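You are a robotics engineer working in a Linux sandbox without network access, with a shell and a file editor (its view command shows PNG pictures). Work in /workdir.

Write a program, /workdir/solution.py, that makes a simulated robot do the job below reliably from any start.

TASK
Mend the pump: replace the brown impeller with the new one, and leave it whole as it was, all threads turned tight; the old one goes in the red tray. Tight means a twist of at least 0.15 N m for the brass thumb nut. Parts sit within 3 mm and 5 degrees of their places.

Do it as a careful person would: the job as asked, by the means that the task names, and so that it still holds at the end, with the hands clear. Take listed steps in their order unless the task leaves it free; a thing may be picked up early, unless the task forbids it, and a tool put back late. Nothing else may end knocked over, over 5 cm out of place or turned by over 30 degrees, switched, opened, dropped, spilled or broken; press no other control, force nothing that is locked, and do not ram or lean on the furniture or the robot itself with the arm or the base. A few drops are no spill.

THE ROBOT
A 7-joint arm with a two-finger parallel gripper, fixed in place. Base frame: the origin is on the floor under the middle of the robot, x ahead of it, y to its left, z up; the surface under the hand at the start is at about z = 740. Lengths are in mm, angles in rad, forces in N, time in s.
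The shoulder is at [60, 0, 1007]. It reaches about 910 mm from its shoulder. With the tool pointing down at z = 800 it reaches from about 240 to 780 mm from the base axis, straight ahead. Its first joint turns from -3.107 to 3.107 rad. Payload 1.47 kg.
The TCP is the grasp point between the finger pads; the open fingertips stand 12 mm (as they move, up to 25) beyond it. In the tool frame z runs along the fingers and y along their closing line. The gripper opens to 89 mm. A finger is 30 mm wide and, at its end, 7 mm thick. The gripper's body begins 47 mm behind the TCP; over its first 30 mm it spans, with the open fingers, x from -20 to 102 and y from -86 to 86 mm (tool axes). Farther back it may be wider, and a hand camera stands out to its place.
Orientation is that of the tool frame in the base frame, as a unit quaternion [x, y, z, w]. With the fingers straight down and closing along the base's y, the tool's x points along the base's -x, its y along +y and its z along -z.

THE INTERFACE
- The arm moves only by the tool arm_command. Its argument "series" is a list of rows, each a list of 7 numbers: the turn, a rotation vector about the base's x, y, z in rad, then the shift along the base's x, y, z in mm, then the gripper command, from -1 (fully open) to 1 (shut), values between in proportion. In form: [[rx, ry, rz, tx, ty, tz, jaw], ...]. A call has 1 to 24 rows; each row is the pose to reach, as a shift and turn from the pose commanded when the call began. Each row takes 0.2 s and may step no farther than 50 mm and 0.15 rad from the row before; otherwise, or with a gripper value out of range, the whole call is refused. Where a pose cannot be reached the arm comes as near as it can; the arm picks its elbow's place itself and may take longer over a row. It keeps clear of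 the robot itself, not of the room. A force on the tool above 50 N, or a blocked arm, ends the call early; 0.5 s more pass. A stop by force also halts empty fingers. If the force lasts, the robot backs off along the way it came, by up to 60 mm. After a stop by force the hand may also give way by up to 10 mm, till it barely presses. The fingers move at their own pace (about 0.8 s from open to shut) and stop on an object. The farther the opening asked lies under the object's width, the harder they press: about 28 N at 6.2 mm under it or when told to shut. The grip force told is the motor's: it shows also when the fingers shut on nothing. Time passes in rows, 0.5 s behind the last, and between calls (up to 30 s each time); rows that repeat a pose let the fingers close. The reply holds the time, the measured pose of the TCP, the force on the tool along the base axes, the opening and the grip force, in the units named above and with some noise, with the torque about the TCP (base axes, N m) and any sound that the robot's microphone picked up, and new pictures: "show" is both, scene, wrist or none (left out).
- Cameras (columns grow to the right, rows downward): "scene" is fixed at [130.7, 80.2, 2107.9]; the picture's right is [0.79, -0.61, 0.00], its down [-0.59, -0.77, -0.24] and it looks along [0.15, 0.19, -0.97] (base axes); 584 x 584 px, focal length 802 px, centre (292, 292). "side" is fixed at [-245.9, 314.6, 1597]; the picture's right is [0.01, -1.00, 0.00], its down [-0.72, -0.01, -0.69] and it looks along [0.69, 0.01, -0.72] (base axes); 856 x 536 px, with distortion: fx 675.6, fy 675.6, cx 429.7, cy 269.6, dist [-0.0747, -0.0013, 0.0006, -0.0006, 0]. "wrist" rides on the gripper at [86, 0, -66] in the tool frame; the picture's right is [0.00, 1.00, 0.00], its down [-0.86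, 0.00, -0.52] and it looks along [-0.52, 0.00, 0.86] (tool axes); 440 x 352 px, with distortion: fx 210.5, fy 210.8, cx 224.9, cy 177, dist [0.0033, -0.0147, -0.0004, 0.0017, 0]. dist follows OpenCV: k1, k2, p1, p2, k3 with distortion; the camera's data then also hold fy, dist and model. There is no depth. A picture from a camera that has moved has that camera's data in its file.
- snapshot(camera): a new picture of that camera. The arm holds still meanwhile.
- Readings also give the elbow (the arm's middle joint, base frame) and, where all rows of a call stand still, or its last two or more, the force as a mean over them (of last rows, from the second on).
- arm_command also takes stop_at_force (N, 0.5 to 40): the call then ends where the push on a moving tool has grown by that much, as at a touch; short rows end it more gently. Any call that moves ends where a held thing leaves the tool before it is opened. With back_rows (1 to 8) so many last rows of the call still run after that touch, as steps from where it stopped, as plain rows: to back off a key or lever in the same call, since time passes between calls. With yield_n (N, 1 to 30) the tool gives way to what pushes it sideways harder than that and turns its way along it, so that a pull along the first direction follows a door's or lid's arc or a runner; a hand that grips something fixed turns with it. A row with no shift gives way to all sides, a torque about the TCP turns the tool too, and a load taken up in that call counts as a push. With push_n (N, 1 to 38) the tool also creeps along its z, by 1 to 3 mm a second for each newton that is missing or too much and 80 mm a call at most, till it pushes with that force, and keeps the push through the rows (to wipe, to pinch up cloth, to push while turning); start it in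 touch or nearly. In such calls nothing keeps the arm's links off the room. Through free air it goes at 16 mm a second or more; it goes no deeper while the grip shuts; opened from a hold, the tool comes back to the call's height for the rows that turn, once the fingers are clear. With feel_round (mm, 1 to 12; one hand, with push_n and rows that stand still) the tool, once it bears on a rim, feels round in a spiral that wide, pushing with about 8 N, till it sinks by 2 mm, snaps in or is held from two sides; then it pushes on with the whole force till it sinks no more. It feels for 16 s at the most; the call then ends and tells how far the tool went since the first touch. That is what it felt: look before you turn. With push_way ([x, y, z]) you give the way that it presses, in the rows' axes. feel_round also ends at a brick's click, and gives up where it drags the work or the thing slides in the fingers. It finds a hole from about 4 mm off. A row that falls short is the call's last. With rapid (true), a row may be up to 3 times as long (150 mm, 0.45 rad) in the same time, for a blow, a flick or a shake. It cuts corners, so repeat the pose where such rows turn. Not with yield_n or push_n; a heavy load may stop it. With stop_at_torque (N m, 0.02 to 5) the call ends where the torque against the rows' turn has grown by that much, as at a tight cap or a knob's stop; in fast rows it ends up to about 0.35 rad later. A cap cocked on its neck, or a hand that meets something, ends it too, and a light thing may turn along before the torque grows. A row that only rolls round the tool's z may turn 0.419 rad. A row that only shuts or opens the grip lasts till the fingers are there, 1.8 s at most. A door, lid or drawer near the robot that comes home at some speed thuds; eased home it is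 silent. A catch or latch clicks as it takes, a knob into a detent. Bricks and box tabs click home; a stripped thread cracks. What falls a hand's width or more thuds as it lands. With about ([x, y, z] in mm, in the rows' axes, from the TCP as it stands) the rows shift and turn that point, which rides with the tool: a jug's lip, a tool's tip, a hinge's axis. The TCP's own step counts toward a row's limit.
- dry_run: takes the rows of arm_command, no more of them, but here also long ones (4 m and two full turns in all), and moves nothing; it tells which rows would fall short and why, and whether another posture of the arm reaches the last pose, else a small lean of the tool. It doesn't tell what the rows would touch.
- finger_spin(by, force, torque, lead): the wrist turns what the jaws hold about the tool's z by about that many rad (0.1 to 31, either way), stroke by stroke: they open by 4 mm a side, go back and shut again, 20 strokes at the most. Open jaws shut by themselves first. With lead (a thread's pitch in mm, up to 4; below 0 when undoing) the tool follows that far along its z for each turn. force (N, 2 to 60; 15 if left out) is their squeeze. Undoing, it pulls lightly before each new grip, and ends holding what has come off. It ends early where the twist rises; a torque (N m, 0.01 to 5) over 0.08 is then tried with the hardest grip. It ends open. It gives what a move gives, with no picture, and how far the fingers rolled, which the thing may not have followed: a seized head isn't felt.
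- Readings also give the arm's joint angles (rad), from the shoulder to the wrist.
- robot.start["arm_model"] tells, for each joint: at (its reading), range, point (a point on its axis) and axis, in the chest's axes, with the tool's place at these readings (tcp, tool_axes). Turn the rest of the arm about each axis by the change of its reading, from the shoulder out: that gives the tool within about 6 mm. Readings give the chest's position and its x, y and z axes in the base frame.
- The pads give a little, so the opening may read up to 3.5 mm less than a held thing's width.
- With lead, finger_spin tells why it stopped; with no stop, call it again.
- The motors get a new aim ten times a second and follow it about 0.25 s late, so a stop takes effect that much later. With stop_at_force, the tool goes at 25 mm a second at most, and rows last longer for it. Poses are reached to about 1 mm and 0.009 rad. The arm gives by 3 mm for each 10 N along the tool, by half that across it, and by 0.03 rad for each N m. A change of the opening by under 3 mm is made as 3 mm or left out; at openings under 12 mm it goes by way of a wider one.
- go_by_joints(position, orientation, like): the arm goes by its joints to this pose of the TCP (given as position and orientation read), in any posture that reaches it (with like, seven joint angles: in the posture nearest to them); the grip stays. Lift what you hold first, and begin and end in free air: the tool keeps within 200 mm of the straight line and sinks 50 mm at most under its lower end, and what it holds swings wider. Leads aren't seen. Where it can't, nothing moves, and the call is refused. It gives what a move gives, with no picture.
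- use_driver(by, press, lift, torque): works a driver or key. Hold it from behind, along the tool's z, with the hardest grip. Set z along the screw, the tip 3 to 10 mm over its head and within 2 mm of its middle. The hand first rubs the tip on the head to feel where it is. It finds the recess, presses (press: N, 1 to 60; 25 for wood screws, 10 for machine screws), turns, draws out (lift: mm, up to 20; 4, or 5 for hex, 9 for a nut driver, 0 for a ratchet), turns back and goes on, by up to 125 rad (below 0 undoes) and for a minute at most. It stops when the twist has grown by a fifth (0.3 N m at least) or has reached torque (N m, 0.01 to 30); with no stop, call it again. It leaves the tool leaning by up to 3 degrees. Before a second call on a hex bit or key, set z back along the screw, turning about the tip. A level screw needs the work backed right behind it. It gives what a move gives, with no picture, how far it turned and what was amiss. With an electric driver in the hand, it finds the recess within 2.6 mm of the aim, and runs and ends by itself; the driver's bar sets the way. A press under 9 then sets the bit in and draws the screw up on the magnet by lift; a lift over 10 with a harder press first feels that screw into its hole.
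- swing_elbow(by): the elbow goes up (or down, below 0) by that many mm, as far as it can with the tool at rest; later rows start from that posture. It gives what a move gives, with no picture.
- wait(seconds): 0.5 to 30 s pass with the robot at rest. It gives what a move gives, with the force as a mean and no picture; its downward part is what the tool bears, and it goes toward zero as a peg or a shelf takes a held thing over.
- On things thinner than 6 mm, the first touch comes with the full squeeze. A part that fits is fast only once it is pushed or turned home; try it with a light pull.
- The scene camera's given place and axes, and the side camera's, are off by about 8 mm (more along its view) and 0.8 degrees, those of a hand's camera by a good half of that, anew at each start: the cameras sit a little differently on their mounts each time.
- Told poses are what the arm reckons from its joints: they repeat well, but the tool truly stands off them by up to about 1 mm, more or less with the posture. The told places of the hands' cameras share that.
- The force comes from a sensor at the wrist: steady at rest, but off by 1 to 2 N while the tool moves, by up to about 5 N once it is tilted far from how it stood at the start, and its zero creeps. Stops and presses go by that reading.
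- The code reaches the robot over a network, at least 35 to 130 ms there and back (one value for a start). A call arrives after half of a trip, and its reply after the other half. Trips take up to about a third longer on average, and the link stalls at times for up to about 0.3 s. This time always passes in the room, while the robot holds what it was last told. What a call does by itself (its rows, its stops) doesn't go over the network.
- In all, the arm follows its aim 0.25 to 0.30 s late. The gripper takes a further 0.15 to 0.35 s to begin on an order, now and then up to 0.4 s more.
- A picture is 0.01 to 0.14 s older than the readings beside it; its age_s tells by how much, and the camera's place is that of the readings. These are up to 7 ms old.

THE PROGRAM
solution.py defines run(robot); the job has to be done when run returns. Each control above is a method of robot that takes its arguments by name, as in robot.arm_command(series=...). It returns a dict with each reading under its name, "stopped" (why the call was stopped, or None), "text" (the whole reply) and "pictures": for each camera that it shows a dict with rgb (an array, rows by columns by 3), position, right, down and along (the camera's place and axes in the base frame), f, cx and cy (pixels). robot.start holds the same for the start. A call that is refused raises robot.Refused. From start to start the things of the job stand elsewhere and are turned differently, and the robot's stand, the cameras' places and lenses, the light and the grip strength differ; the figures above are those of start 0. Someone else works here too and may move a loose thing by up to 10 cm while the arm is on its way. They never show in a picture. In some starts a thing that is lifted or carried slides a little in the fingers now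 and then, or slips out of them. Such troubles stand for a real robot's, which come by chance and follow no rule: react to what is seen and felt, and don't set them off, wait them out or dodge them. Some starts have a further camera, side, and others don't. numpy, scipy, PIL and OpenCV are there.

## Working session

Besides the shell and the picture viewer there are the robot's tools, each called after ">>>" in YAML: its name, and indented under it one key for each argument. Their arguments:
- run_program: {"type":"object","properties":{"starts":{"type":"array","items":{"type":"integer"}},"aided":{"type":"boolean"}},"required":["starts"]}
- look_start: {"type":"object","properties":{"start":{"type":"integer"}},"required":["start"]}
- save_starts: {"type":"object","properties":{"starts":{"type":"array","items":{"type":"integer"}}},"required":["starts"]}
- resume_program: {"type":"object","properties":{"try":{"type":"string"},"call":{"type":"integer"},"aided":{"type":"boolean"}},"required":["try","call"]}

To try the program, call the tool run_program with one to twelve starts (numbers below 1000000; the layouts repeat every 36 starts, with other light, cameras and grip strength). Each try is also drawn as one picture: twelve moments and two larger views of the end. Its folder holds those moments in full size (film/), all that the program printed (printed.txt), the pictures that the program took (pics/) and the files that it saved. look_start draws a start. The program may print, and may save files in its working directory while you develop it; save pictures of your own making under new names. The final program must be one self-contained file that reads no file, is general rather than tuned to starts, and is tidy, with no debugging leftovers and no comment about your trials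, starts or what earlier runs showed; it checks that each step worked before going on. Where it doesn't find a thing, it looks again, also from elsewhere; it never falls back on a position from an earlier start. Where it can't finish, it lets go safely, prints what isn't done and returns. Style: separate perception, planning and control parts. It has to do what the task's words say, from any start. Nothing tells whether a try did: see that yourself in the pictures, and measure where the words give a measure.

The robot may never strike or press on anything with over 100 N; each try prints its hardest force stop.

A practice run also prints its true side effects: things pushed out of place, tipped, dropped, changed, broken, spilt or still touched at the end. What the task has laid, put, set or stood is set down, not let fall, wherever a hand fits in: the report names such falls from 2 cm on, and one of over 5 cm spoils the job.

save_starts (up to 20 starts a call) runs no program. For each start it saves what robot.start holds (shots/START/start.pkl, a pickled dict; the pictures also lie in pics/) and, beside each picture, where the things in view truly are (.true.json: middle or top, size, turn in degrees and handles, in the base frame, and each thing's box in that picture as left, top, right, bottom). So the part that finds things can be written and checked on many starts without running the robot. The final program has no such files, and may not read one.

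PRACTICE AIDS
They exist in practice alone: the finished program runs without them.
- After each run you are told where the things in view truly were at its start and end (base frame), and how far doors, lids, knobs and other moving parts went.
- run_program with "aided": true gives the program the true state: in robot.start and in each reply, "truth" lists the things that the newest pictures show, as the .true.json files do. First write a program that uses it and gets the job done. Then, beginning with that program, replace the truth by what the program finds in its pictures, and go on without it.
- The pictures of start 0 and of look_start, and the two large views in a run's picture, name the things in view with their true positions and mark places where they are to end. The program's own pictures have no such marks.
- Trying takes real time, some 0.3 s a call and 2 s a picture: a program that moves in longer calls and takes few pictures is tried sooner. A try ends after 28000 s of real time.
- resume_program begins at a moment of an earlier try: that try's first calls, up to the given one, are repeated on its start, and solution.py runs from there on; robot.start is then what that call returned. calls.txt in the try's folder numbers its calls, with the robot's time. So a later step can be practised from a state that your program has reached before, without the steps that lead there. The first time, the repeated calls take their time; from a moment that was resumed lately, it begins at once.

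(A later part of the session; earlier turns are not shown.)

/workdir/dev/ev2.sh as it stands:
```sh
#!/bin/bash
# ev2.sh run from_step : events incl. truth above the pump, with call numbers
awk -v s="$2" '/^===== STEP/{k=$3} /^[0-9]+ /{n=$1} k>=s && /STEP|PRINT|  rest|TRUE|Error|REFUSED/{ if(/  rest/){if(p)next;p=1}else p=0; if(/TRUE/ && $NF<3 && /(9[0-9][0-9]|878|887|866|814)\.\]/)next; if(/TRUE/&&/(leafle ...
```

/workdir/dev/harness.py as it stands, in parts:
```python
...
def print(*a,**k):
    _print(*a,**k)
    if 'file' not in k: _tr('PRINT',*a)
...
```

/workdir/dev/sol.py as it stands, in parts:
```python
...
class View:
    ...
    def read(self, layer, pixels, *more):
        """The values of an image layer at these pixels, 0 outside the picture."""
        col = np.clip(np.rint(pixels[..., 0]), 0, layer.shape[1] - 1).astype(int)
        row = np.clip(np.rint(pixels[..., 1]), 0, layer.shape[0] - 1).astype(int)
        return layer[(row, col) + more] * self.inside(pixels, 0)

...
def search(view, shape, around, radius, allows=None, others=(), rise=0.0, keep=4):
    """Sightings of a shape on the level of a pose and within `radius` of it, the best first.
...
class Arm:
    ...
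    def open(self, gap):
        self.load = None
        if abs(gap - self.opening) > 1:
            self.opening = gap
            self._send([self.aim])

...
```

>>> run_program:
  starts: [100,101,102,103,104,105,106,107,108,109]
  aided: true

```text
start 100: the program ran to its end; ended at 1153 s after 289 calls; force stops 0; side effects: none; picture: runs/035_start100/film.png
truly, at the start (base frame, mm): grey pump cover middle [251.0, 534.0, 878.0], turned -45.0 degrees; new impeller middle [303.0, 361.0, 761.0], turned -171.0 degrees; brass thumb nut middle [211.0, 573.0, 878.0], turned -45.0 degrees; brass thumb nut middle [291.0, 494.0, 878.0], turned -45.0 degrees; black strainer middle [251.0, 534.0, 887.0], turned -45.0 degrees; pump scrap top [421.0, 449.0, 750.0], turned -45.0 degrees; red tray middle [421.0, 449.0, 755.0], turned -45.0 degrees
truly, at the end (base frame, mm): grey pump cover middle [253.0, 536.0, 878.0], turned -45.0 degrees; new impeller middle [253.0, 535.0, 866.0], turned -166.0 degrees; brass thumb nut middle [214.0, 575.0, 878.0], turned 118.0 degrees; brass thumb nut middle [292.0, 496.0, 878.0], turned 117.0 degrees; black strainer middle [253.0, 536.0, 887.0], turned -45.0 degrees; brown impeller middle [421.0, 448.0, 765.0], turned -39.0 degrees; pump scrap top [421.0, 450.0, 750.0], turned -45.0 degrees; red tray middle [421.0, 450.0, 755.0], turned -45.0 degrees; blue cooler pump middle [259.0, 542.0, 814.0], turned -45.0 degrees; grey tray middle [280.0, 506.0, 747.0], turned -45.0 degrees; pump leaflet middle [479.0, 737.0, 873.0], turned -42.0 degrees

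start 101: the program ran to its end; ended at 1180 s after 291 calls; force stops 0; side effects: none; picture: runs/035_start101/film.png
truly, at the start (base frame, mm): grey pump cover middle [286.0, 569.0, 878.0], turned -45.0 degrees; new impeller middle [153.0, 621.0, 761.0], turned -137.0 degrees; brass thumb nut middle [247.0, 609.0, 878.0], turned -45.0 degrees; brass thumb nut middle [326.0, 530.0, 878.0], turned -45.0 degrees; black strainer middle [286.0, 569.0, 887.0], turned -45.0 degrees; pump scrap top [456.0, 484.0, 750.0], turned -45.0 degrees
truly, at the end (base frame, mm): grey pump cover middle [287.0, 571.0, 878.0], turned -44.0 degrees; new impeller middle [287.0, 571.0, 866.0], turned 135.0 degrees; brass thumb nut middle [247.0, 610.0, 878.0], turned 119.0 degrees; brass thumb nut middle [327.0, 531.0, 878.0], turned 117.0 degrees; black strainer middle [287.0, 571.0, 887.0], turned -45.0 degrees; brown impeller middle [457.0, 485.0, 765.0], turned -45.0 degrees; pump scrap top [456.0, 485.0, 750.0], turned -45.0 degrees; red tray middle [456.0, 485.0, 755.0], turned -45.0 degrees; blue cooler pump middle [293.0, 577.0, 814.0], turned -45.0 degrees; grey tray middle [315.0, 542.0, 747.0], turned -45.0 degrees; pump leaflet middle [500.0, 751.0, 873.0], turned -40.0 degrees

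start 102: the program ran to its end; ended at 1343 s after 375 calls; force stops 0; side effects: none; picture: runs/035_start102/film.png
truly, at the start (base frame, mm): grey pump cover middle [392.0, 605.0, 878.0], turned -45.0 degrees; new impeller middle [257.0, 661.0, 761.0], turned 139.0 degrees; brass thumb nut middle [353.0, 644.0, 878.0], turned -45.0 degrees; brass thumb nut middle [432.0, 565.0, 878.0], turned -45.0 degrees; black strainer middle [392.0, 605.0, 887.0], turned -45.0 degrees; pump scrap top [562.0, 520.0, 750.0], turned -45.0 degrees
truly, at the end (base frame, mm): grey pump cover middle [395.0, 604.0, 878.0], turned -45.0 degrees; new impeller middle [395.0, 604.0, 866.0], turned 137.0 degrees; brass thumb nut middle [356.0, 644.0, 878.0], turned -78.0 degrees; brass thumb nut middle [434.0, 564.0, 878.0], turned 119.0 degrees; black strainer middle [395.0, 604.0, 887.0], turned -45.0 degrees; brown impeller middle [557.0, 510.0, 765.0], turned -44.0 degrees; pump scrap top [563.0, 520.0, 750.0], turned -45.0 degrees; red tray middle [563.0, 520.0, 755.0], turned -45.0 degrees; blue cooler pump middle [401.0, 610.0, 814.0], turned -45.0 degrees; grey tray middle [421.0, 577.0, 747.0], turned -45.0 degrees; pump leaflet middle [673.0, 794.0, 873.0], turned -45.0 degrees
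While trying to take off the second nut: the part slipped out of the fingers.
While trying to screw on the second nut: the part slipped out of the fingers.

start 103: the program ran to its end; ended at 1367 s after 373 calls; force stops 0; side effects: none; picture: runs/035_start103/film.png
truly, at the start (base frame, mm): grey pump cover middle [286.0, 569.0, 878.0], turned -45.0 degrees; new impeller middle [379.0, 341.0, 761.0], turned -165.0 degrees; brass thumb nut middle [247.0, 609.0, 878.0], turned -45.0 degrees; brass thumb nut middle [326.0, 530.0, 878.0], turned -45.0 degrees; black strainer middle [286.0, 569.0, 887.0], turned -45.0 degrees; pump scrap top [456.0, 484.0, 750.0], turned -45.0 degrees
truly, at the end (base frame, mm): grey pump cover middle [284.0, 575.0, 878.0], turned -43.0 degrees; new impeller middle [284.0, 574.0, 866.0], turned -163.0 degrees; brass thumb nut middle [243.0, 612.0, 878.0], turned 68.0 degrees; brass thumb nut middle [326.0, 536.0, 878.0], turned 111.0 degrees; black strainer middle [284.0, 575.0, 887.0], turned -50.0 degrees; brown impeller middle [458.0, 485.0, 765.0], turned -37.0 degrees; pump scrap top [456.0, 485.0, 750.0], turned -45.0 degrees; red tray middle [456.0, 485.0, 755.0], turned -45.0 degrees; blue cooler pump middle [290.0, 581.0, 814.0], turned -43.0 degrees; grey tray middle [315.0, 542.0, 747.0], turned -45.0 degrees; pump leaflet middle [530.0, 725.0, 873.0], turned -54.0 degrees
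While trying to take off the second nut: the part slipped out of the fingers.
While trying to screw on the second nut: the thumb nut is not where it was.

start 104: the program ran to its end; ended at 1250 s after 299 calls; force stops 0; side effects: none; picture: runs/035_start104/film.png
truly, at the start (base frame, mm): grey pump cover middle [463.0, 534.0, 878.0], turned -45.0 degrees; new impeller middle [427.0, 420.0, 761.0], turned -140.0 degrees; brass thumb nut middle [424.0, 573.0, 878.0], turned -45.0 degrees; brass thumb nut middle [503.0, 494.0, 878.0], turned -45.0 degrees; black strainer middle [463.0, 534.0, 887.0], turned -45.0 degrees; pump scrap top [562.0, 367.0, 750.0], turned -131.0 degrees
truly, at the end (base frame, mm): grey pump cover middle [464.0, 536.0, 878.0], turned -45.0 degrees; new impeller middle [464.0, 535.0, 866.0], turned 13.0 degrees; brass thumb nut middle [425.0, 575.0, 878.0], turned -74.0 degrees; brass thumb nut middle [503.0, 495.0, 878.0], turned -61.0 degrees; black strainer middle [464.0, 536.0, 887.0], turned -45.0 degrees; brown impeller middle [562.0, 368.0, 765.0], turned -45.0 degrees; pump scrap top [563.0, 368.0, 750.0], turned -131.0 degrees; red tray middle [563.0, 368.0, 755.0], turned -131.0 degrees; blue cooler pump middle [471.0, 542.0, 814.0], turned -46.0 degrees; grey tray middle [492.0, 506.0, 747.0], turned -45.0 degrees; pump leaflet middle [699.0, 710.0, 873.0], turned -48.0 degrees

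start 105: the program ran to its end; ended at 1230 s after 312 calls; force stops 0; side effects: none; picture: runs/035_start105/film.png
truly, at the start (base frame, mm): grey pump cover middle [357.0, 499.0, 878.0], turned -45.0 degrees; new impeller middle [460.0, 336.0, 761.0], turned 104.0 degrees; brass thumb nut middle [317.0, 538.0, 878.0], turned -45.0 degrees; brass thumb nut middle [397.0, 459.0, 878.0], turned -45.0 degrees; black strainer middle [357.0, 499.0, 887.0], turned -45.0 degrees; pump scrap top [527.0, 414.0, 750.0], turned -45.0 degrees; blue cooler pump middle [363.0, 505.0, 814.0], turned -45.0 degrees; grey tray middle [385.0, 470.0, 747.0], turned -45.0 degrees
truly, at the end (base frame, mm): grey pump cover middle [356.0, 501.0, 878.0], turned -45.0 degrees; new impeller middle [356.0, 501.0, 866.0], turned 74.0 degrees; brass thumb nut middle [316.0, 541.0, 878.0], turned 116.0 degrees; brass thumb nut middle [395.0, 461.0, 878.0], turned -177.0 degrees; black strainer middle [356.0, 501.0, 887.0], turned -45.0 degrees; brown impeller middle [528.0, 414.0, 765.0], turned -45.0 degrees; pump scrap top [527.0, 414.0, 750.0], turned -45.0 degrees; red tray middle [527.0, 414.0, 755.0], turned -45.0 degrees; blue cooler pump middle [362.0, 507.0, 814.0], turned -45.0 degrees; grey tray middle [385.0, 471.0, 747.0], turned -45.0 degrees; pump leaflet middle [568.0, 687.0, 873.0], turned -47.0 degrees
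While trying to screw on the first nut: the thumb nut is not where it was.

start 106: the program ran to its end; ended at 1064 s after 446 calls; force stops 0; side effects: pump nut1 on the floor; picture: runs/035_start106/film.png
truly, at the start (base frame, mm): grey pump cover middle [286.0, 499.0, 878.0], turned -45.0 degrees; new impeller middle [376.0, 355.0, 761.0], turned 115.0 degrees; brass thumb nut middle [247.0, 538.0, 878.0], turned -45.0 degrees; brass thumb nut middle [326.0, 459.0, 878.0], turned -45.0 degrees; black strainer middle [286.0, 499.0, 887.0], turned -45.0 degrees; pump scrap top [456.0, 414.0, 750.0], turned -45.0 degrees
truly, at the end (base frame, mm): grey pump cover middle [286.0, 498.0, 878.0], turned -45.0 degrees; new impeller middle [376.0, 355.0, 761.0], turned 115.0 degrees; brass thumb nut middle [247.0, 538.0, 878.0], turned -45.0 degrees; brass thumb nut middle [596.0, -925.0, 17.0], turned 65.0 degrees; black strainer middle [520.0, 266.0, 756.0], turned -45.0 degrees; brown impeller middle [286.0, 498.0, 866.0], turned -45.0 degrees; pump scrap top [456.0, 414.0, 750.0], turned -45.0 degrees; blue cooler pump middle [293.0, 504.0, 814.0], turned -45.0 degrees; grey tray middle [315.0, 470.0, 747.0], turned -45.0 degrees; red tray middle [456.0, 414.0, 755.0], turned -45.0 degrees; pump leaflet middle [548.0, 687.0, 873.0], turned -46.0 degrees
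While trying to take off the first nut: the part slipped out of the fingers.
While trying to take off the first nut: the thumb nut is not to be seen.
While trying to take off the first nut: the thumb nut is not to be seen.
While trying to take off the first nut: the thumb nut is not to be seen.
While trying to take off the first nut: the thumb nut is not to be seen.
While trying to take off the first nut: the thumb nut is not to be seen.
While trying to take off the first nut: the thumb nut is not to be seen.
While trying to take off the first nut: the thumb nut is not to be seen.
While trying to take off the first nut: the thumb nut is not to be seen.
While trying to take off the first nut: the thumb nut is not to be seen.
While trying to take off the first nut: the thumb nut is not to be seen.
While trying to take off the first nut: the thumb nut is not to be seen.
While trying to take off the first nut: the thumb nut is not to be seen.
While trying to take off the first nut: the thumb nut is not to be seen.
While trying to take off the first nut: the thumb nut is not where it was.
While trying to take off the first nut: the thumb nut is not where it was.
Not done: take off the first nut; take off the second nut; take off the cover; put the brown impeller in the red tray; press on the new impeller; put on the cover; screw on the second nut; screw on the first nut; put the pump back in its place; press on the strainer; see that the brown impeller is in the red tray

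start 107: the program ran to its end; ended at 1433 s after 472 calls; force stops 0; side effects: pump nut0 on the floor; picture: runs/035_start107/film.png
truly, at the start (base frame, mm): grey pump cover middle [428.0, 499.0, 878.0], turned -45.0 degrees; new impeller middle [544.0, 313.0, 761.0], turned 36.0 degrees; brass thumb nut middle [388.0, 538.0, 878.0], turned -45.0 degrees; brass thumb nut middle [467.0, 459.0, 878.0], turned -45.0 degrees; black strainer middle [428.0, 499.0, 887.0], turned -45.0 degrees; pump scrap top [598.0, 414.0, 750.0], turned -45.0 degrees; blue cooler pump middle [434.0, 505.0, 814.0], turned -45.0 degrees; grey tray middle [456.0, 470.0, 747.0], turned -45.0 degrees; red tray middle [598.0, 414.0, 755.0], turned -45.0 degrees
truly, at the end (base frame, mm): grey pump cover middle [429.0, 497.0, 878.0], turned -45.0 degrees; new impeller middle [545.0, 312.0, 761.0], turned 36.0 degrees; brass thumb nut middle [-106.0, -52.0, 17.0], turned -26.0 degrees; brass thumb nut middle [713.0, 134.0, 747.0], turned 136.0 degrees; black strainer middle [637.0, 234.0, 756.0], turned -45.0 degrees; brown impeller middle [428.0, 498.0, 866.0], turned -45.0 degrees; pump scrap top [598.0, 414.0, 750.0], turned -45.0 degrees; red tray middle [598.0, 414.0, 755.0], turned -45.0 degrees
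While trying to take off the second nut: the part slipped out of the fingers.
While trying to take off the second nut: the thumb nut is not to be seen.
While trying to take off the second nut: the thumb nut is not to be seen.
While trying to take off the second nut: the thumb nut is not where it was.
While trying to take off the second nut: the thumb nut is not where it was.
While trying to take off the second nut: the thumb nut is not to be seen.
While trying to take off the second nut: the thumb nut is not to be seen.
While trying to take off the second nut: the thumb nut is not to be seen.
While trying to take off the second nut: the thumb nut is not to be seen.
While trying to take off the second nut: the thumb nut is not to be seen.
While trying to take off the second nut: the thumb nut is not to be seen.
While trying to take off the second nut: the thumb nut is not to be seen.
While trying to take off the second nut: the thumb nut is not to be seen.
While trying to take off the second nut: the thumb nut is not to be seen.
While trying to take off the second nut: the thumb nut is not to be seen.
While trying to take off the second nut: the thumb nut is not to be seen.
Not done: take off the second nut; take off the cover; put the brown impeller in the red tray; press on the new impeller; put on the cover; screw on the second nut; screw on the first nut; put the pump back in its place; press on the strainer; see that the brown impeller is in the red tray

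start 108: the program ran to its end; ended at 1159 s after 288 calls; force stops 0; side effects: none; picture: runs/035_start108/film.png
truly, at the start (base frame, mm): grey pump cover middle [322.0, 463.0, 878.0], turned -45.0 degrees; new impeller middle [341.0, 200.0, 755.0], turned -6.0 degrees; brass thumb nut middle [282.0, 503.0, 878.0], turned -45.0 degrees; brass thumb nut middle [361.0, 424.0, 878.0], turned -45.0 degrees; black strainer middle [322.0, 463.0, 887.0], turned -45.0 degrees; pump scrap top [491.0, 378.0, 750.0], turned -45.0 degrees; red tray middle [491.0, 378.0, 755.0], turned -45.0 degrees; blue cooler pump middle [328.0, 470.0, 814.0], turned -45.0 degrees; grey tray middle [350.0, 435.0, 747.0], turned -45.0 degrees
truly, at the end (base frame, mm): grey pump cover middle [318.0, 465.0, 878.0], turned -45.0 degrees; new impeller middle [318.0, 465.0, 866.0], turned 14.0 degrees; brass thumb nut middle [279.0, 504.0, 878.0], turned 118.0 degrees; brass thumb nut middle [358.0, 425.0, 878.0], turned 117.0 degrees; black strainer middle [318.0, 465.0, 887.0], turned -45.0 degrees; brown impeller middle [493.0, 379.0, 765.0], turned -45.0 degrees; pump scrap top [491.0, 379.0, 750.0], turned -45.0 degrees; red tray middle [491.0, 379.0, 755.0], turned -45.0 degrees; blue cooler pump middle [325.0, 471.0, 814.0], turned -45.0 degrees; grey tray middle [350.0, 435.0, 747.0], turned -45.0 degrees; pump leaflet middle [556.0, 668.0, 873.0], turned -43.0 degrees

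start 109: the program ran to its end; ended at 1207 s after 304 calls; force stops 0; side effects: none; picture: runs/035_start109/film.png
truly, at the start (base frame, mm): grey pump cover middle [216.0, 569.0, 878.0], turned -45.0 degrees; new impeller middle [293.0, 392.0, 761.0], turned -45.0 degrees; brass thumb nut middle [176.0, 609.0, 878.0], turned -45.0 degrees; brass thumb nut middle [255.0, 530.0, 878.0], turned -45.0 degrees; black strainer middle [216.0, 569.0, 887.0], turned -45.0 degrees; pump scrap top [385.0, 484.0, 750.0], turned -45.0 degrees; blue cooler pump middle [222.0, 576.0, 814.0], turned -45.0 degrees; red tray middle [385.0, 484.0, 755.0], turned -45.0 degrees; grey tray middle [244.0, 541.0, 747.0], turned -45.0 degrees
truly, at the end (base frame, mm): grey pump cover middle [214.0, 573.0, 878.0], turned -47.0 degrees; new impeller middle [214.0, 573.0, 866.0], turned -43.0 degrees; brass thumb nut middle [176.0, 614.0, 878.0], turned 115.0 degrees; brass thumb nut middle [252.0, 531.0, 878.0], turned 115.0 degrees; black strainer middle [214.0, 573.0, 887.0], turned -46.0 degrees; brown impeller middle [387.0, 485.0, 765.0], turned -45.0 degrees; pump scrap top [385.0, 485.0, 750.0], turned -45.0 degrees; red tray middle [385.0, 485.0, 755.0], turned -45.0 degrees; blue cooler pump middle [221.0, 579.0, 814.0], turned -48.0 degrees; grey tray middle [244.0, 542.0, 747.0], turned -45.0 degrees; pump leaflet middle [463.0, 738.0, 873.0], turned -51.0 degrees
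```

```bash
cd /workdir; for s in 100 101 102 103 104 105 108 109; do echo $s $(grep -c 'screw_on.screw.*torque asked' runs/035_start$s/trace.txt) $(grep -c 'snap' runs/035_start$s/trace.txt); done; cat dev/f.sh; grep -n "slipped" runs/035_start10[2367]/trace.txt | cut -c1-150
```

```text
100 2 2
101 2 2
102 2 2
103 2 2
104 2 2
105 2 2
108 2 2
109 2 2
#!/bin/bash
# f.sh run step_name width
dev/ev2.sh $1 2 | grep "STEP [0-9]* $2 " | sed 's/ yaw=[^ ]*//g; s/TRUE nut/T/g; s/TRUE new impeller/TI/g; s/TRUE black strainer/TS/g; s/PRINT //g; s/rest //g; s/ E=[^ ]*//g; s/the hand met something on its way./HAND/g; s/the part slipped out of the fingers./SLIP/g; s/| T[IS]* \[[0-9 ]* 9[0-9][0-9]\] [^|]*//g; s/\([0-9][0-9][0-9]\)\.[0-9]/\1/g' | cut -c1-${3:-900}
runs/035_start102/trace.txt:170:PRINT While trying to take off the second nut: the part slipped out of the fingers.
runs/035_start102/trace.txt:417:PRINT While trying to screw on the second nut: the part slipped out of the fingers.
runs/035_start103/trace.txt:155:PRINT While trying to take off the second nut: the part slipped out of the fingers.
runs/035_start106/trace.txt:116:PRINT While trying to take off the first nut: the part slipped out of the fingers.
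runs/035_start107/trace.txt:148:PRINT While trying to take off the second nut: the part slipped out of the fingers.
```

```bash
cd /workdir; for s in 106 107; do echo == $s; grep -B16 -A14 "PRINT.*slipped" runs/035_start$s/trace.txt | grep -v "locate\| PIC " | cut -c1-250; done
```

```text
== 106
     fit measure_pump t0 [287.15 497.52 745.64] yaw=-45.5 tilt=0.1 e=0.86 c=0.95 sh=0.45 S=0.83 d [ 0.17  0.49 -0.06]
63 grasp_fitted.grasp.move t=119.2 n=3 p=[326.5,457.1,914.5] r=44.8 tl=0.1 F=[0.3,0.4,0.2] Tz=0.02 g=36.0/0.1 q=1.07,-0.03,0.26 {'stop_at_force': 8}  
64 unscrew.grasp_fitted.grasp t=120.8 n=5 p=[325.7,457.8,899.0] r=44.8 tl=0.1 F=[0.1,0.3,0.4] Tz=0.01 g=36.0/0.1 q=1.07,-0.03,0.26 {'stop_at_force': 5}  
65 grasp.grip.open t=122.0 n=1 p=[326.6,458.0,899.4] r=44.8 tl=0.1 F=[-1.1,1.7,0.6] Tz=0.04 g=22.8/27.7 q=1.07,-0.03,0.26   m[-0.36, 0.97, 0.38]
     grasped thumb nut [-0.5  0.  28.7] 90.24
66 free.unscrew.screw t=186.9 n=0 p=[327.0,458.6,901.8] r=-135.8 tl=0.5 F=[0.1,0.0,0.0] Tz=0.02 g=34.9/0.0 q=0.40,0.71,-2.68 {'by': -31.0, 'lead': -1.0, 'force': 30}  m[0.2, 0.07, -0.05] | fingers rolled: -15.708 | strokes: 6
67 unscrew.grip.open t=188.3 n=1 p=[327.0,458.6,901.8] r=-135.8 tl=0.5 F=[0.3,-0.1,0.1] Tz=0.02 g=22.8/27.6 q=0.40,0.71,-2.68   m[0.16, 0.05, 0.03]
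68 free.unscrew.screw t=261.3 n=0 p=[326.4,458.3,904.9] r=-105.1 tl=0.9 F=[0.0,0.1,-0.3] Tz=0.01 g=34.9/0.0 q=0.13,1.05,-3.07 {'by': -31.0, 'lead': -1.0, 'force': 30}  m[0.0, -0.01, -0.43] | fingers rolled: -16.232 | strokes: 6
69 unscrew.grip.open t=262.7 n=1 p=[326.4,458.3,904.9] r=-105.1 tl=0.9 F=[0.1,0.0,-0.3] Tz=0.01 g=22.8/27.7 q=0.13,1.05,-3.07   m[0.03, -0.05, -0.39]
70 free.unscrew.screw t=293.3 n=0 p=[326.3,459.1,910.9] r=-105.3 tl=0.8 F=[-0.3,-0.1,-0.6] Tz=0.01 g=22.8/27.8 q=0.11,1.08,-3.06 {'by': -31.0, 'lead': -1.0, 'force': 30} STOP it has come off its thread and is still held fingers rolled: -6.283 | strok
71 take_off.free.rise t=295.3 n=7 p=[326.4,458.6,921.0] r=-105.3 tl=0.8 F=[-0.3,-0.1,-0.8] Tz=0.0 g=22.8/27.9 q=0.09,1.11,-3.06 {'stop_at_force': 40}  
72 take_off.free.settle t=296.9 n=5 p=[325.7,459.1,980.7] r=-105.3 tl=0.8 F=[-0.1,0.0,-0.7] Tz=0.02 g=22.8/28.2 q=-0.00,1.27,-3.06   
73 free.settle.straighten t=301.3 n=0 p=[325.5,459.5,980.6] r=44.5 tl=0.1 F=[-0.1,0.0,-0.7] Tz=0.0 g=22.8/28.2 q=1.01,0.04,0.28   
     parking thumb nut (array([439.37, 213.79, 771.4 ]), 45)
74 overhead.travel.move t=305.3 n=10 p=[439.2,213.0,940.0] r=44.7 tl=0.3 F=[-0.3,0.1,-0.3] Tz=0.01 g=0.3/0.0 q=0.71,-0.19,-0.26  STOP stopped in row 10: the held thing left the tool; the commanded pose is now the measured one heard: thud
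PRINT While trying to take off the first nut: the part slipped out of the fingers.
75 recover.settle t=306.8 n=4 p=[439.5,212.8,976.9] r=44.7 tl=0.2 F=[-0.6,-0.1,-0.3] Tz=0.01 g=10.9/0.1 q=0.70,-0.18,-0.25   heard: thud, thud
76 recover.settle.straighten t=307.8 n=0 p=[439.5,212.7,976.7] r=44.7 tl=0.3 F=[-0.2,-0.2,-0.3] Tz=0.0 g=10.9/0.1 q=0.55,-0.04,-0.27   
77 stand_up.examine.open t=309.3 n=1 p=[439.5,212.7,976.7] r=44.7 tl=0.1 F=[-0.2,0.1,-0.3] Tz=0.01 g=70.0/0.0 q=0.55,-0.04,-0.27   m[-0.28, -0.05, -0.37]
78 looks.travel.move t=311.3 n=7 p=[440.4,197.4,936.3] r=98.1 tl=0.2 F=[-0.7,-0.1,-0.2] Tz=0.0 g=70.0/0.0 q=0.57,-0.09,-1.23   
     TRUE brass thumb nut [ 596. -925.   17.] 65.0 90
80 looks.travel.move t=313.8 n=9 p=[342.5,158.6,936.8] r=29.3 tl=0.2 F=[-0.4,-0.3,-0.4] Tz=0.01 g=70.0/0.0 q=0.43,0.07,-0.03   
82 looks.travel.move t=316.3 n=9 p=[427.5,222.5,936.7] r=-39.4 tl=0.1 F=[-0.2,-0.3,-0.4] Tz=0.01 g=70.0/0.1 q=0.27,0.27,1.21   
84 looks.travel.move t=324.4 n=12 p=[17.7,532.2,996.4] r=13.8 tl=0.3 F=[-0.4,-0.2,-0.4] Tz=0.0 g=70.0/0.0 q=0.89,0.87,1.57   
86 looks.travel.move t=326.4 n=3 p=[129.4,492.6,997.0] r=-8.9 tl=0.2 F=[-0.2,-0.1,-0.3] Tz=0.01 g=70.0/0.1 q=0.69,0.77,1.64   
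== 107
     TRUE brass thumb nut [389. 537. 878.] -45.0 0
     fit measure_pump t0 [429.28 496.84 745.45] yaw=-44.8 tilt=0.1 e=0.87 c=1.00 sh=0.43 S=0.87 d [ 0.36 -0.7   0.05]
85 grasp_fitted.grasp.move t=347.5 n=3 p=[389.6,536.2,914.1] r=45.3 tl=0.1 F=[0.8,-0.4,0.4] Tz=0.01 g=36.0/0.1 q=0.96,0.09,0.26 {'stop_at_force': 8}  
86 unscrew.grasp_fitted.grasp t=349.1 n=5 p=[389.7,536.6,899.6] r=45.3 tl=0.1 F=[0.4,-0.4,0.2] Tz=0.0 g=36.0/0.1 q=0.96,0.09,0.26 {'stop_at_force': 5}  
87 grasp.grip.open t=350.4 n=1 p=[389.2,537.1,899.5] r=45.4 tl=0.1 F=[-0.6,0.6,0.1] Tz=0.0 g=22.9/27.8 q=0.96,0.09,0.26   m[-0.08, 0.15, 0.21]
     grasped thumb nut [-0.03  0.   29.1 ] 90.2
88 free.unscrew.screw t=425.5 n=0 p=[388.7,537.4,902.6] r=-124.8 tl=0.7 F=[0.8,-0.6,0.4] Tz=0.0 g=34.8/0.1 q=0.50,0.77,-2.79 {'by': -31.0, 'lead': -1.0, 'force': 30}  m[0.75, -0.55, 0.36] | fingers rolled: -15.9 | strokes: 7
89 unscrew.grip.open t=427.0 n=1 p=[388.7,537.4,902.6] r=-124.8 tl=0.7 F=[0.9,-0.7,0.4] Tz=0.01 g=22.9/27.9 q=0.50,0.77,-2.79   m[0.79, -0.55, 0.43]
90 free.unscrew.screw t=500.8 n=0 p=[388.4,536.9,905.2] r=-125.2 tl=0.6 F=[0.6,-0.5,0.5] Tz=0.0 g=34.8/0.1 q=0.48,0.80,-2.78 {'by': -31.0, 'lead': -1.0, 'force': 30}  m[0.59, -0.35, 0.45] | fingers rolled: -15.708 | strokes: 6
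91 unscrew.grip.open t=502.3 n=1 p=[388.5,536.9,905.2] r=-125.2 tl=0.6 F=[0.7,-0.3,0.4] Tz=0.0 g=22.9/27.8 q=0.48,0.80,-2.78   m[0.55, -0.38, 0.46]
92 free.unscrew.screw t=532.9 n=0 p=[388.8,536.8,911.8] r=-125.2 tl=0.8 F=[0.7,-0.3,-0.3] Tz=0.0 g=22.9/28.3 q=0.47,0.81,-2.78 {'by': -31.0, 'lead': -1.0, 'force': 30} STOP it has come off its thread and is still held fingers rolled: -6.283 | strokes
93 take_off.free.rise t=534.9 n=7 p=[388.4,536.8,921.6] r=-125.2 tl=0.8 F=[0.8,-0.3,-0.1] Tz=0.0 g=22.9/27.9 q=0.47,0.81,-2.79 {'stop_at_force': 40}  
94 take_off.free.settle t=536.6 n=5 p=[387.5,536.3,980.6] r=-125.2 tl=0.9 F=[0.8,-0.7,-0.1] Tz=-0.01 g=22.9/27.5 q=0.50,0.83,-2.82   
95 free.settle.straighten t=540.9 n=0 p=[388.4,535.9,980.1] r=45.3 tl=0.2 F=[1.1,-0.2,0.2] Tz=0.0 g=22.9/27.7 q=0.98,0.06,0.25   
     parking thumb nut (array([728.55,  42.12, 771.5 ]), 45)
96 overhead.travel.move t=547.0 n=21 p=[728.9,41.7,940.6] r=45.3 tl=0.0 F=[1.1,-0.1,0.4] Tz=0.0 g=0.0/22.6 q=0.15,-0.17,-0.78  STOP stopped in row 21: the held thing left the tool; the commanded pose is now the measured one heard: thud
PRINT While trying to take off the second nut: the part slipped out of the fingers.
97 recover.settle t=548.4 n=3 p=[728.8,41.8,977.4] r=45.3 tl=0.1 F=[1.1,0.0,0.5] Tz=0.0 g=10.4/0.1 q=0.14,-0.17,-0.78   heard: thud, thud
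98 recover.settle.straighten t=549.4 n=0 p=[727.0,41.9,976.4] r=45.4 tl=0.1 F=[1.0,-0.2,0.2] Tz=-0.02 g=10.4/0.2 q=0.07,-0.01,-0.73   
99 stand_up.examine.open t=551.1 n=1 p=[727.0,41.6,976.1] r=45.4 tl=0.0 F=[1.0,-0.1,0.2] Tz=-0.01 g=70.5/0.0 q=0.07,-0.01,-0.73   m[0.94, -0.21, 0.31]
100 looks.travel.move t=552.8 n=4 p=[724.9,27.8,936.1] r=72.3 tl=0.1 F=[0.8,0.1,0.1] Tz=0.0 g=70.5/0.1 q=0.01,0.07,-1.20   
     TRUE brass thumb nut [-88. -60.  17.] -26.0 90
102 looks.travel.move t=555.4 n=9 p=[618.8,34.3,936.6] r=3.6 tl=0.2 F=[1.4,0.1,0.3] Tz=0.0 g=70.5/0.1 q=0.16,-0.11,-0.03   
     TRUE brass thumb nut [-106.  -52.   17.] -26.0 90
     TRUE brass thumb nut [713. 134. 747.] 136.0 0
104 looks.travel.move t=558.4 n=9 p=[723.0,55.6,937.0] r=-65.3 tl=0.1 F=[1.1,-0.2,0.5] Tz=0.0 g=70.5/0.0 q=0.23,-0.26,1.14   
```

```bash
cd /workdir; cat > dev/slips.py <<'E'
import re,glob,sys
seen=set()
for f in sorted(glob.glob('runs/*/trace.txt')):
    if len(sys.argv)>1 and f<'runs/'+sys.argv[1]: continue
    L=open(f).read().split('\n')
    for i,l in enumerate(L):
        if 'left the tool' in l or ('slipped' in l and 'left the tool' not in L[i-1]):
            j=i
            while j>0 and ' p=[' not in L[j]: j-=1
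            k=j-1
            while k>0 and ' p=[' not in L[k]: k-=1
            p=re.search(r'p=\[([^]]*)\]',L[j]).group(1); q=re.search(r'p=\[([^]]*)\]',L[k]).group(1)
            g=[x for x in L[:i] if 'grasped' in x]
            name=g[-1].split()[1:3] if g else ['?','?']
            row=re.search(r'row (\d+)',L[j]); n=re.search(r' n=(\d+)',L[j]).group(1)
            key=name[1] if name[0] in('thumb','new','brown') else name[0]
            t=[x for x in L[i:i+14] if 'TRUE' in x and key in x]
            print(f[5:-10],key[:4],L[j].split()[1][-22:],'from',re.sub(r'\.\d','',q),'at',re.sub(r'\.\d','',p),f'row {row and row.group(1)}/{n}','->',[re.sub(r'\s+',' ',re.sub(r'.*\[|\]|\.(?!\d)','',x)) for x in t[-1:]])
E
python3 dev/slips.py | cut -c1-170
```

```text
018_start14 nut take_off.free.rise from 343,628,899 at 343,628,919 row 11/11 -> []
018_start2 nut take_off.free.rise from 283,500,901 at 282,502,920 row None/11 -> []
021_start11 impe overhead.travel.move from 107,660,800 at 131,609,943 row 8/11 -> []
021_start2 nut overhead.travel.move from 104,567,784 at 179,505,940 row 11/15 -> ['144 538 761 85.0 0']
021_start2 nut overhead.travel.move from 155,609,783 at 158,606,942 row 8/15 -> []
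022_start10 impe overhead.travel.move from 623,313,795 at 623,313,875 row 4/19 -> []
022_start11 impe set_down.travel.move from -40,661,950 at -40,662,838 row 19/24 -> [' 16 708 755 72.0 131']
022_start9 impe set_down.travel.move from 442,269,950 at 442,269,930 row 4/24 -> ['442 268 755 -169.0 0']
023_start14 stra set_down.travel.move from 539,256,942 at 539,256,917 row 5/24 -> ['520 291 756 162.0 180']
023_start14 nut overhead.travel.move from 530,274,785 at 530,274,940 row 7/19 -> ['530 270 747 -93.0 0']
023_start14 nut overhead.travel.move from 529,269,784 at 393,469,941 row 16/19 -> ['437 466 753 44.0 180']
023_start14 nut overhead.travel.move from 471,449,786 at 470,448,892 row 5/13 -> ['478 448 753 125.0 180']
023_start20 stra overhead.travel.move from 427,568,926 at 659,165,943 row 18/18 -> ['622 201 756 -175.0 180']
023_start20 stra overhead.travel.move from 421,559,983 at 168,656,942 row 10/10 -> []
025_start5 impe travel.move from 582,177,779 at 581,178,887 row 4/12 -> ['578 153 755 166.0 0']
025_start5 impe overhead.travel.move from 576,153,794 at 601,154,963 row 18/18 -> ['605 151 755 -96.0 0']
026_start5 impe set_down.travel.move from 548,191,963 at 548,191,838 row 22/24 -> ['571 201 755 135.0 0']
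026_start5 stra set_down.travel.move from 77,631,943 at 77,631,894 row 9/24 -> [' 91 631 766 -177.0 90']
026_start5 stra set_down.travel.move from 64,631,957 at 64,631,920 row 7/24 -> ['218 568 762 -118.0 180']
026_start5 stra travel.move from 561,138,771 at 561,138,893 row 5/12 -> ['559 110 756 -158.0 0']
026_start5 stra overhead.travel.move from 558,110,786 at 558,111,944 row 9/14 -> ['511 183 756 166.0 180']
026_start5 stra overhead.travel.move from 652,39,952 at 598,92,952 row 11/11 -> ['571 1 756 -124.0 180']
026_start5 stra set_down.travel.move from 617,62,957 at 617,63,844 row 20/24 -> ['720 -2 756 -54.0 0']
026_start9 nut overhead.travel.move from 522,449,798 at 520,282,951 row 24/24 -> []
027_start5 stra set_down.travel.move from 72,636,955 at 73,635,826 row 22/24 -> [' 4 554 756 74.0 180']
027_start5 stra set_down.travel.move from 57,615,952 at 57,615,889 row 12/24 -> ['160 743 756 179.0 180']
027_start5 stra overhead.travel.move from 601,83,956 at 641,79,955 row 11/16 -> ['565 64 766 -75.0 90']
027_start9 impe set_down.travel.move from 558,258,964 at 558,258,830 row 24/24 -> ['560 261 755 -145.0 0']
027_start9 stra travel.move from 553,161,955 at 554,161,877 row 14/24 -> ['562 147 766 -113.0 90']
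028_start24 nut overhead.travel.move from 703,142,784 at 575,301,941 row 14/22 -> ['606 267 747 11.0 0']
028_start25 nut overhead.travel.move from 361,423,980 at 590,247,939 row 10/10 -> ['590 248 747 120.0 0']
028_start25 nut overhead.travel.move from 589,247,784 at 589,247,887 row 4/19 -> []
028_start25 nut overhead.travel.move from 634,131,784 at 634,131,917 row 6/23 -> ['586 90 747 -62.0 180']
028_start25 nut set_down.travel.move from 405,315,940 at 405,315,813 row 22/24 -> ['437 305 753 -131.0 180']
028_start27 stra set_down.travel.move from 473,362,943 at 473,361,808 row 23/24 -> ['472 356 762 -28.0 0']
028_start28 nut overhead.travel.move from 584,374,784 at 453,417,939 row 12/21 -> ['540 388 747 24.0 180']
028_start28 nut overhead.travel.move from 543,394,784 at 543,394,927 row 6/15 -> ['526 401 747 71.0 0']
028_start29 nut overhead.travel.move from 246,608,980 at 472,262,946 row 14/16 -> ['447 304 747 78.0 0']
028_start31 nut overhead.travel.move from 246,609,980 at 602,297,941 row 17/17 -> ['565 329 747 81.0 0']
031_start29 nut overhead.travel.move from 546,293,786 at 537,289,925 row 5/18 -> ['516 283 747 30.0 0']
031_start29 nut travel.move from 532,321,788 at 385,405,961 row 14/21 -> ['375 330 758 -111.0 90']
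031_start29 nut recover.settle from 388,325,783 at 387,325,788 row 1/12 -> ['244 612 878 -45.0 0']
031_start29 nut travel.move from 512,295,788 at 512,295,922 row 5/11 -> []
031_start29 nut overhead.travel.move from 555,314,785 at 551,310,933 row 6/11 -> []
031_start4 nut overhead.travel.move from 293,475,791 at 346,431,957 row 11/24 -> ['318 457 753 1.0 180']
031_start4 nut overhead.travel.move from 312,453,791 at 311,453,912 row 5/24 -> ['334 431 753 35.0 0']
031_start4 nut travel.move from 528,306,789 at 528,307,799 row 1/24 -> []
032_start14 nut set_down.travel.move from 559,316,940 at 559,316,843 row 17/24 -> []
032_start14 nut travel.move from 590,305,788 at 578,297,927 row 6/11 -> ['345 627 878 -45.0 0']
032_start14 nut travel.move from 582,301,788 at 577,298,919 row 5/11 -> []
032_start14 nut lift.rise from 577,302,773 at 577,302,788 row 3/3 -> []
032_start2 nut overhead.travel.move from 403,210,797 at 403,211,916 row 5/16 -> ['282 503 878 -45.0 0']
032_start2 nut stand_up.lift.rise from 366,239,784 at 365,240,792 row 3/3 -> ['378 254 753 -115.0 180']
032_start2 nut stand_up.lift.rise from 381,246,784 at 380,247,785 row 1/3 -> ['390 266 753 173.0 180']
032_start2 nut overhead.travel.move from 576,213,786 at 575,212,909 row 5/14 -> []
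032_start2 nut set_down.travel.move from 574,218,946 at 574,218,834 row 20/24 -> ['556 126 747 -122.0 180']
032_start2 nut recover.settle from 251,408,781 at 251,409,803 row 3/11 -> []
032_start2 nut overhead.travel.move from 561,213,786 at 562,213,917 row 5/14 -> ['283 503 878 -45.0 0']
032_start30 nut set_down.travel.move from 621,300,942 at 620,301,916 row 5/24 -> ['610 312 752 -134.0 90']
032_start5 stra set_down.travel.move from 545,223,943 at 544,223,837 row 18/24 -> ['549 209 756 -82.0 0']
032_start5 nut overhead.travel.move from 165,626,781 at 164,625,896 row 5/17 -> ['204 623 747 -4.0 180']
033_start12 nut recover.settle from 249,549,780 at 251,549,813 row 4/12 -> []
033_start3 nut recover.settle from 272,455,781 at 273,455,805 row 3/11 -> []
033_start35 impe grasp.grip.open from 604,555,776 at 607,555,788 row 1/1 -> ['667 167 946 -55.0 101']
033_start35 nut travel.move from 727,81,789 at 395,394,948 row 24/24 -> ['388 538 878 -45.0 0']
033_start35 nut recover.settle from 588,446,784 at 587,446,806 row 3/11 -> ['586 467 757 6.0 180']
033_start5 nut set_down.travel.move from 617,131,940 at 617,131,880 row 11/24 -> ['618 130 747 159.0 0']
034_start11 nut free.settle.straighten from 255,529,979 at 253,529,972 row None/0 -> ['210 534 878 133.0 180']
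034_start11 nut set_down.travel.move from 450,217,944 at 440,226,920 row 5/24 -> ['477 410 747 31.0 180']
034_start17 nut recover.settle from 556,484,785 at 553,472,800 row 3/14 -> ['352 574 878 -45.0 0']
034_start20 nut overhead.travel.move from 333,500,794 at 338,495,944 row 8/24 -> ['365 506 753 -139.0 180']
034_start20 nut lift from 686,223,773 at 685,232,790 row 4/4 -> ['389 608 878 -45.0 0']
034_start20 nut lift from 705,183,773 at 703,191,789 row 4/4 -> []
034_start20 nut travel.move from 702,194,788 at 670,257,940 row 6/11 -> ['829 522 752 -111.0 90']
034_start30 impe set_down.travel.move from 257,661,801 at 255,654,962 row 7/24 -> ['280 687 761 147.0 131']
034_start30 stra travel.move from 623,271,785 at 595,350,955 row 9/22 -> ['626 231 756 -8.0 180']
034_start30 stra set_down.travel.move from 644,232,953 at 644,233,953 row 3/8 -> ['555 351 756 -36.0 180']
034_start30 stra recover.settle from 644,233,953 at 649,219,993 row None/5 -> ['555 351 756 -36.0 180']
034_start30 nut travel.move from 549,257,789 at 584,237,871 row 4/24 -> ['604 224 747 45.0 180']
034_start30 nut travel.move from 704,209,784 at 464,381,940 row 20/24 -> ['344 627 878 -45.0 0']
034_start30 nut overhead.travel.move from 426,393,945 at 562,244,945 row 11/17 -> ['552 262 752 114.0 90']
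034_start30 nut stand_up.lift from 559,265,770 at 562,267,785 row 4/4 -> ['589 276 747 158.0 180']
034_start30 nut recover.settle from 583,262,776 at 576,253,791 row 3/14 -> []
034_start30 nut set_down.travel.move from 702,174,785 at 702,175,910 row 5/19 -> ['344 627 878 -45.0 0']
034_start30 nut overhead.travel.move from 672,138,784 at 700,134,943 row 19/24 -> []
034_start5 impe travel.move from 574,190,794 at 577,231,926 row 6/24 -> ['664 371 755 153.0 0']
034_start9 stra set_down.travel.move from 554,198,956 at 554,198,835 row 21/24 -> ['557 265 756 159.0 0']
034_start9 stra recover.settle from 554,198,835 at 554,197,997 row None/10 -> ['557 265 756 159.0 0']
035_start102 nut overhead.travel.move from 336,606,979 at 495,442,961 row 8/17 -> ['465 476 753 119.0 0']
035_start102 nut overhead.travel.move from 680,250,783 at 679,250,917 row 6/22 -> []
035_start103 nut set_down.travel.move from 530,230,941 at 530,230,854 row 15/24 -> ['475 286 747 134.0 0']
035_start106 nut overhead.travel.move from 325,459,980 at 439,213,940 row 10/10 -> [' 596 -925 17 65.0 90']
035_start107 nut overhead.travel.move from 388,535,980 at 728,41,940 row 21/21 -> ['713 134 747 136.0 0']
```

View /workdir/runs/035_start107/film.png

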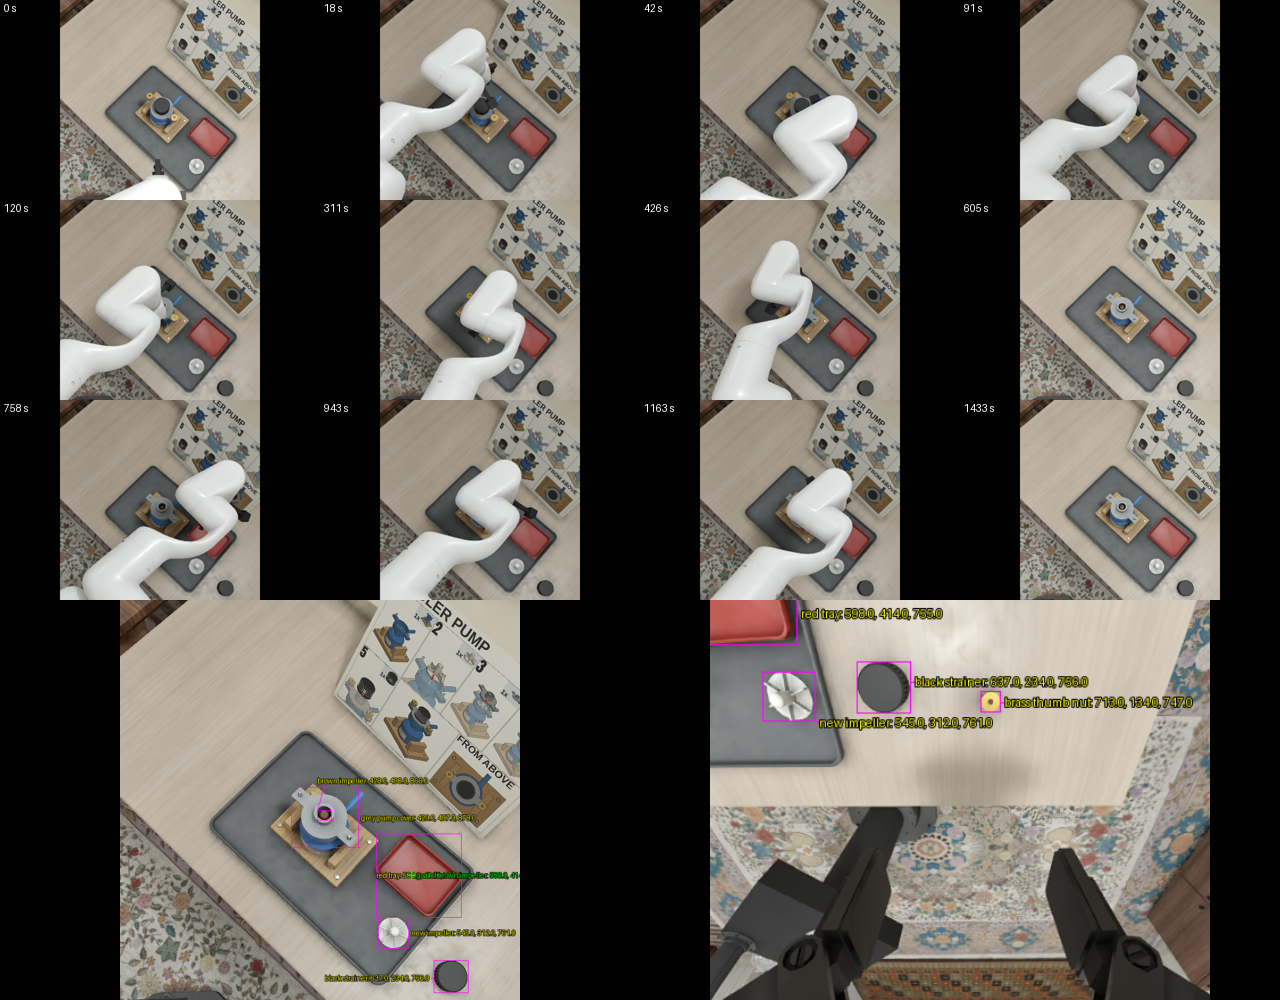

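```bash
cd /workdir; cat dev/ck.py dev/r1.py; ls runs/*/ck2.pkl | sed 's/runs.//; s/.ck2.pkl//' | awk -F_start '$1>="026"' | tr '\n' ' '
```

```text
import sys,pickle,numpy as np
sys.path.insert(0,'/workdir/dev'); import sol as S
np.set_printoptions(precision=1,suppress=True,linewidth=200)
def bench(run,k):
    n,a,b,c,ts=pickle.load(open(f'/workdir/runs/{run}/ck{k}.pkl','rb'))
    B=S.Bench(None); B.__dict__.update(c); B.ground=S.Ground.__new__(S.Ground); B.ground.__dict__.update(c['ground'])
    for t,d in zip((B.pump,B.tray,*B.parts),ts): t.__dict__.update(d)
    return B
# r1.py : all rests tried on logged pictures
import sys,pickle,time,numpy as np,cv2
sys.path.insert(0,'dev'); import sol as S
np.set_printoptions(precision=1,suppress=True,linewidth=200)
R={'nut':S.NUT_RESTS,'strainer':S.STRAINER_RESTS,'new':S.NEW_RESTS,'brown':S.OLD_RESTS,'cover':[S.COVER]}
_c={}
def load(run):
    if run not in _c: _c.clear(); _c[run]=pickle.load(open(f'runs/{run}/log.pkl','rb'))
    return _c[run]
def view(run,call):
    L,F=load(run); n,w,o=min((l for l in L if 'wrist' in l[2]['pictures']),key=lambda l:abs(l[0]-call))
    T=S.pose(*o['position']); T[:3,:3]=S.Rotation.from_quat(o['orientation']).as_matrix()
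    v=S.View(o['pictures']['wrist'],F[-1][4],[(T,S.finger_solids(o['finger_gap']))]); v.o=o; v.n=n; return v
def truth(v,name):
    xs=[x for x in v.o['truth'] if name in x['name'] and 'centre' in x]
    return min(xs,key=lambda x:np.linalg.norm(np.array(x['centre'])-v.o['position']))
def crop(v,seen,half=35):
    p=S.apply(seen.frame,(0,0,seen.shape.height/2)); px=v.project(p); r=half*v.focal[0]/((p-v.camera[:3,3])@v.camera[:3,2]); k=110/r
    M=np.array([[k,0,110-px[0]*k],[0,k,110-px[1]*k]]); im=cv2.warpAffine(np.asarray(v.o['pictures']['wrist']['rgb'])[...,::-1],M,(220,220),flags=cv2.INTER_CUBIC)
    _,pix,nor=S.visible_edges(v,seen.shape,seen.frame,()); off,st=v.find_edges(pix,nor,2); hit=S.ramp(np.abs(off),1.5,.8)*S.ramp(st,1,4)
    for q,h in zip(pix,hit): cv2.circle(im,tuple(np.rint((q-px)*k+110).astype(int).tolist()),1,(0,255,0) if h>.5 else (0,0,255),-1)
    return im
def D(s): return f"t{np.degrees(S.tilt_of(s.shape.rest)):3.0f} {s.frame[:3,3]} y{np.degrees(S.yaw_of(s.frame)):4.0f} e{s.edges:.2f} c{s.colour:.2f} sh{s.shown:.2f} S{s.score:.2f} E{s.evidence:.0f}"
if __name__=='__main__':
    run,name=sys.argv[1:3]; V=[view(run,int(c)) for c in sys.argv[3].split(',')]; x=truth(V[0],name); print(x['centre'],x['yaw'],x.get('tilt'))
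    g=S.pose(x['centre'][0]+10,x['centre'][1]-20,743); rows=[]
    for sh in R[name]:
        t=time.time(); f=S.search(V[0],sh,g,140,rise=4); 
        if not f: print('none'); continue
        ff=S.best_first(S.fit(V,sh,a.frame,S.sliding(sh,rise=4),(),(8,5,3,2,1.5)) for a in f)
        print(D(f[0]),'|',D(ff[0]),f'{time.time()-t:.1f}s'); rows.append(np.vstack([crop(v,ff[0],20 if name=='nut' else 38) for v in V]))
    cv2.imwrite('dev/v/a.png',np.hstack(rows))
026_start1 026_start12 026_start15 026_start19 026_start5 026_start9 027_start1 027_start15 027_start19 027_start26 027_start5 027_start9 028_start23 028_start24 028_start25 028_start26 028_start27 028_start28 028_start29 028_start31 028_start32 028_start33 029_start23 029_start26 029_start3 029_start33 029_start34 029_start35 031_start1 031_start14 031_start23 031_start29 031_start34 031_start35 031_start4 031_start9 032_start14 032_start17 032_start2 032_start23 032_start30 032_start35 032_start5 032_start9 033_start12 033_start17 033_start23 033_start3 033_start30 033_start35 033_start5 033_start9 034_start11 034_start17 034_start20 034_start3 034_start30 034_start34 034_start5 034_start9 035_start100 035_start101 035_start102 035_start103 035_start104 035_start105 035_start106 035_start107 035_start108 035_start109 
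```

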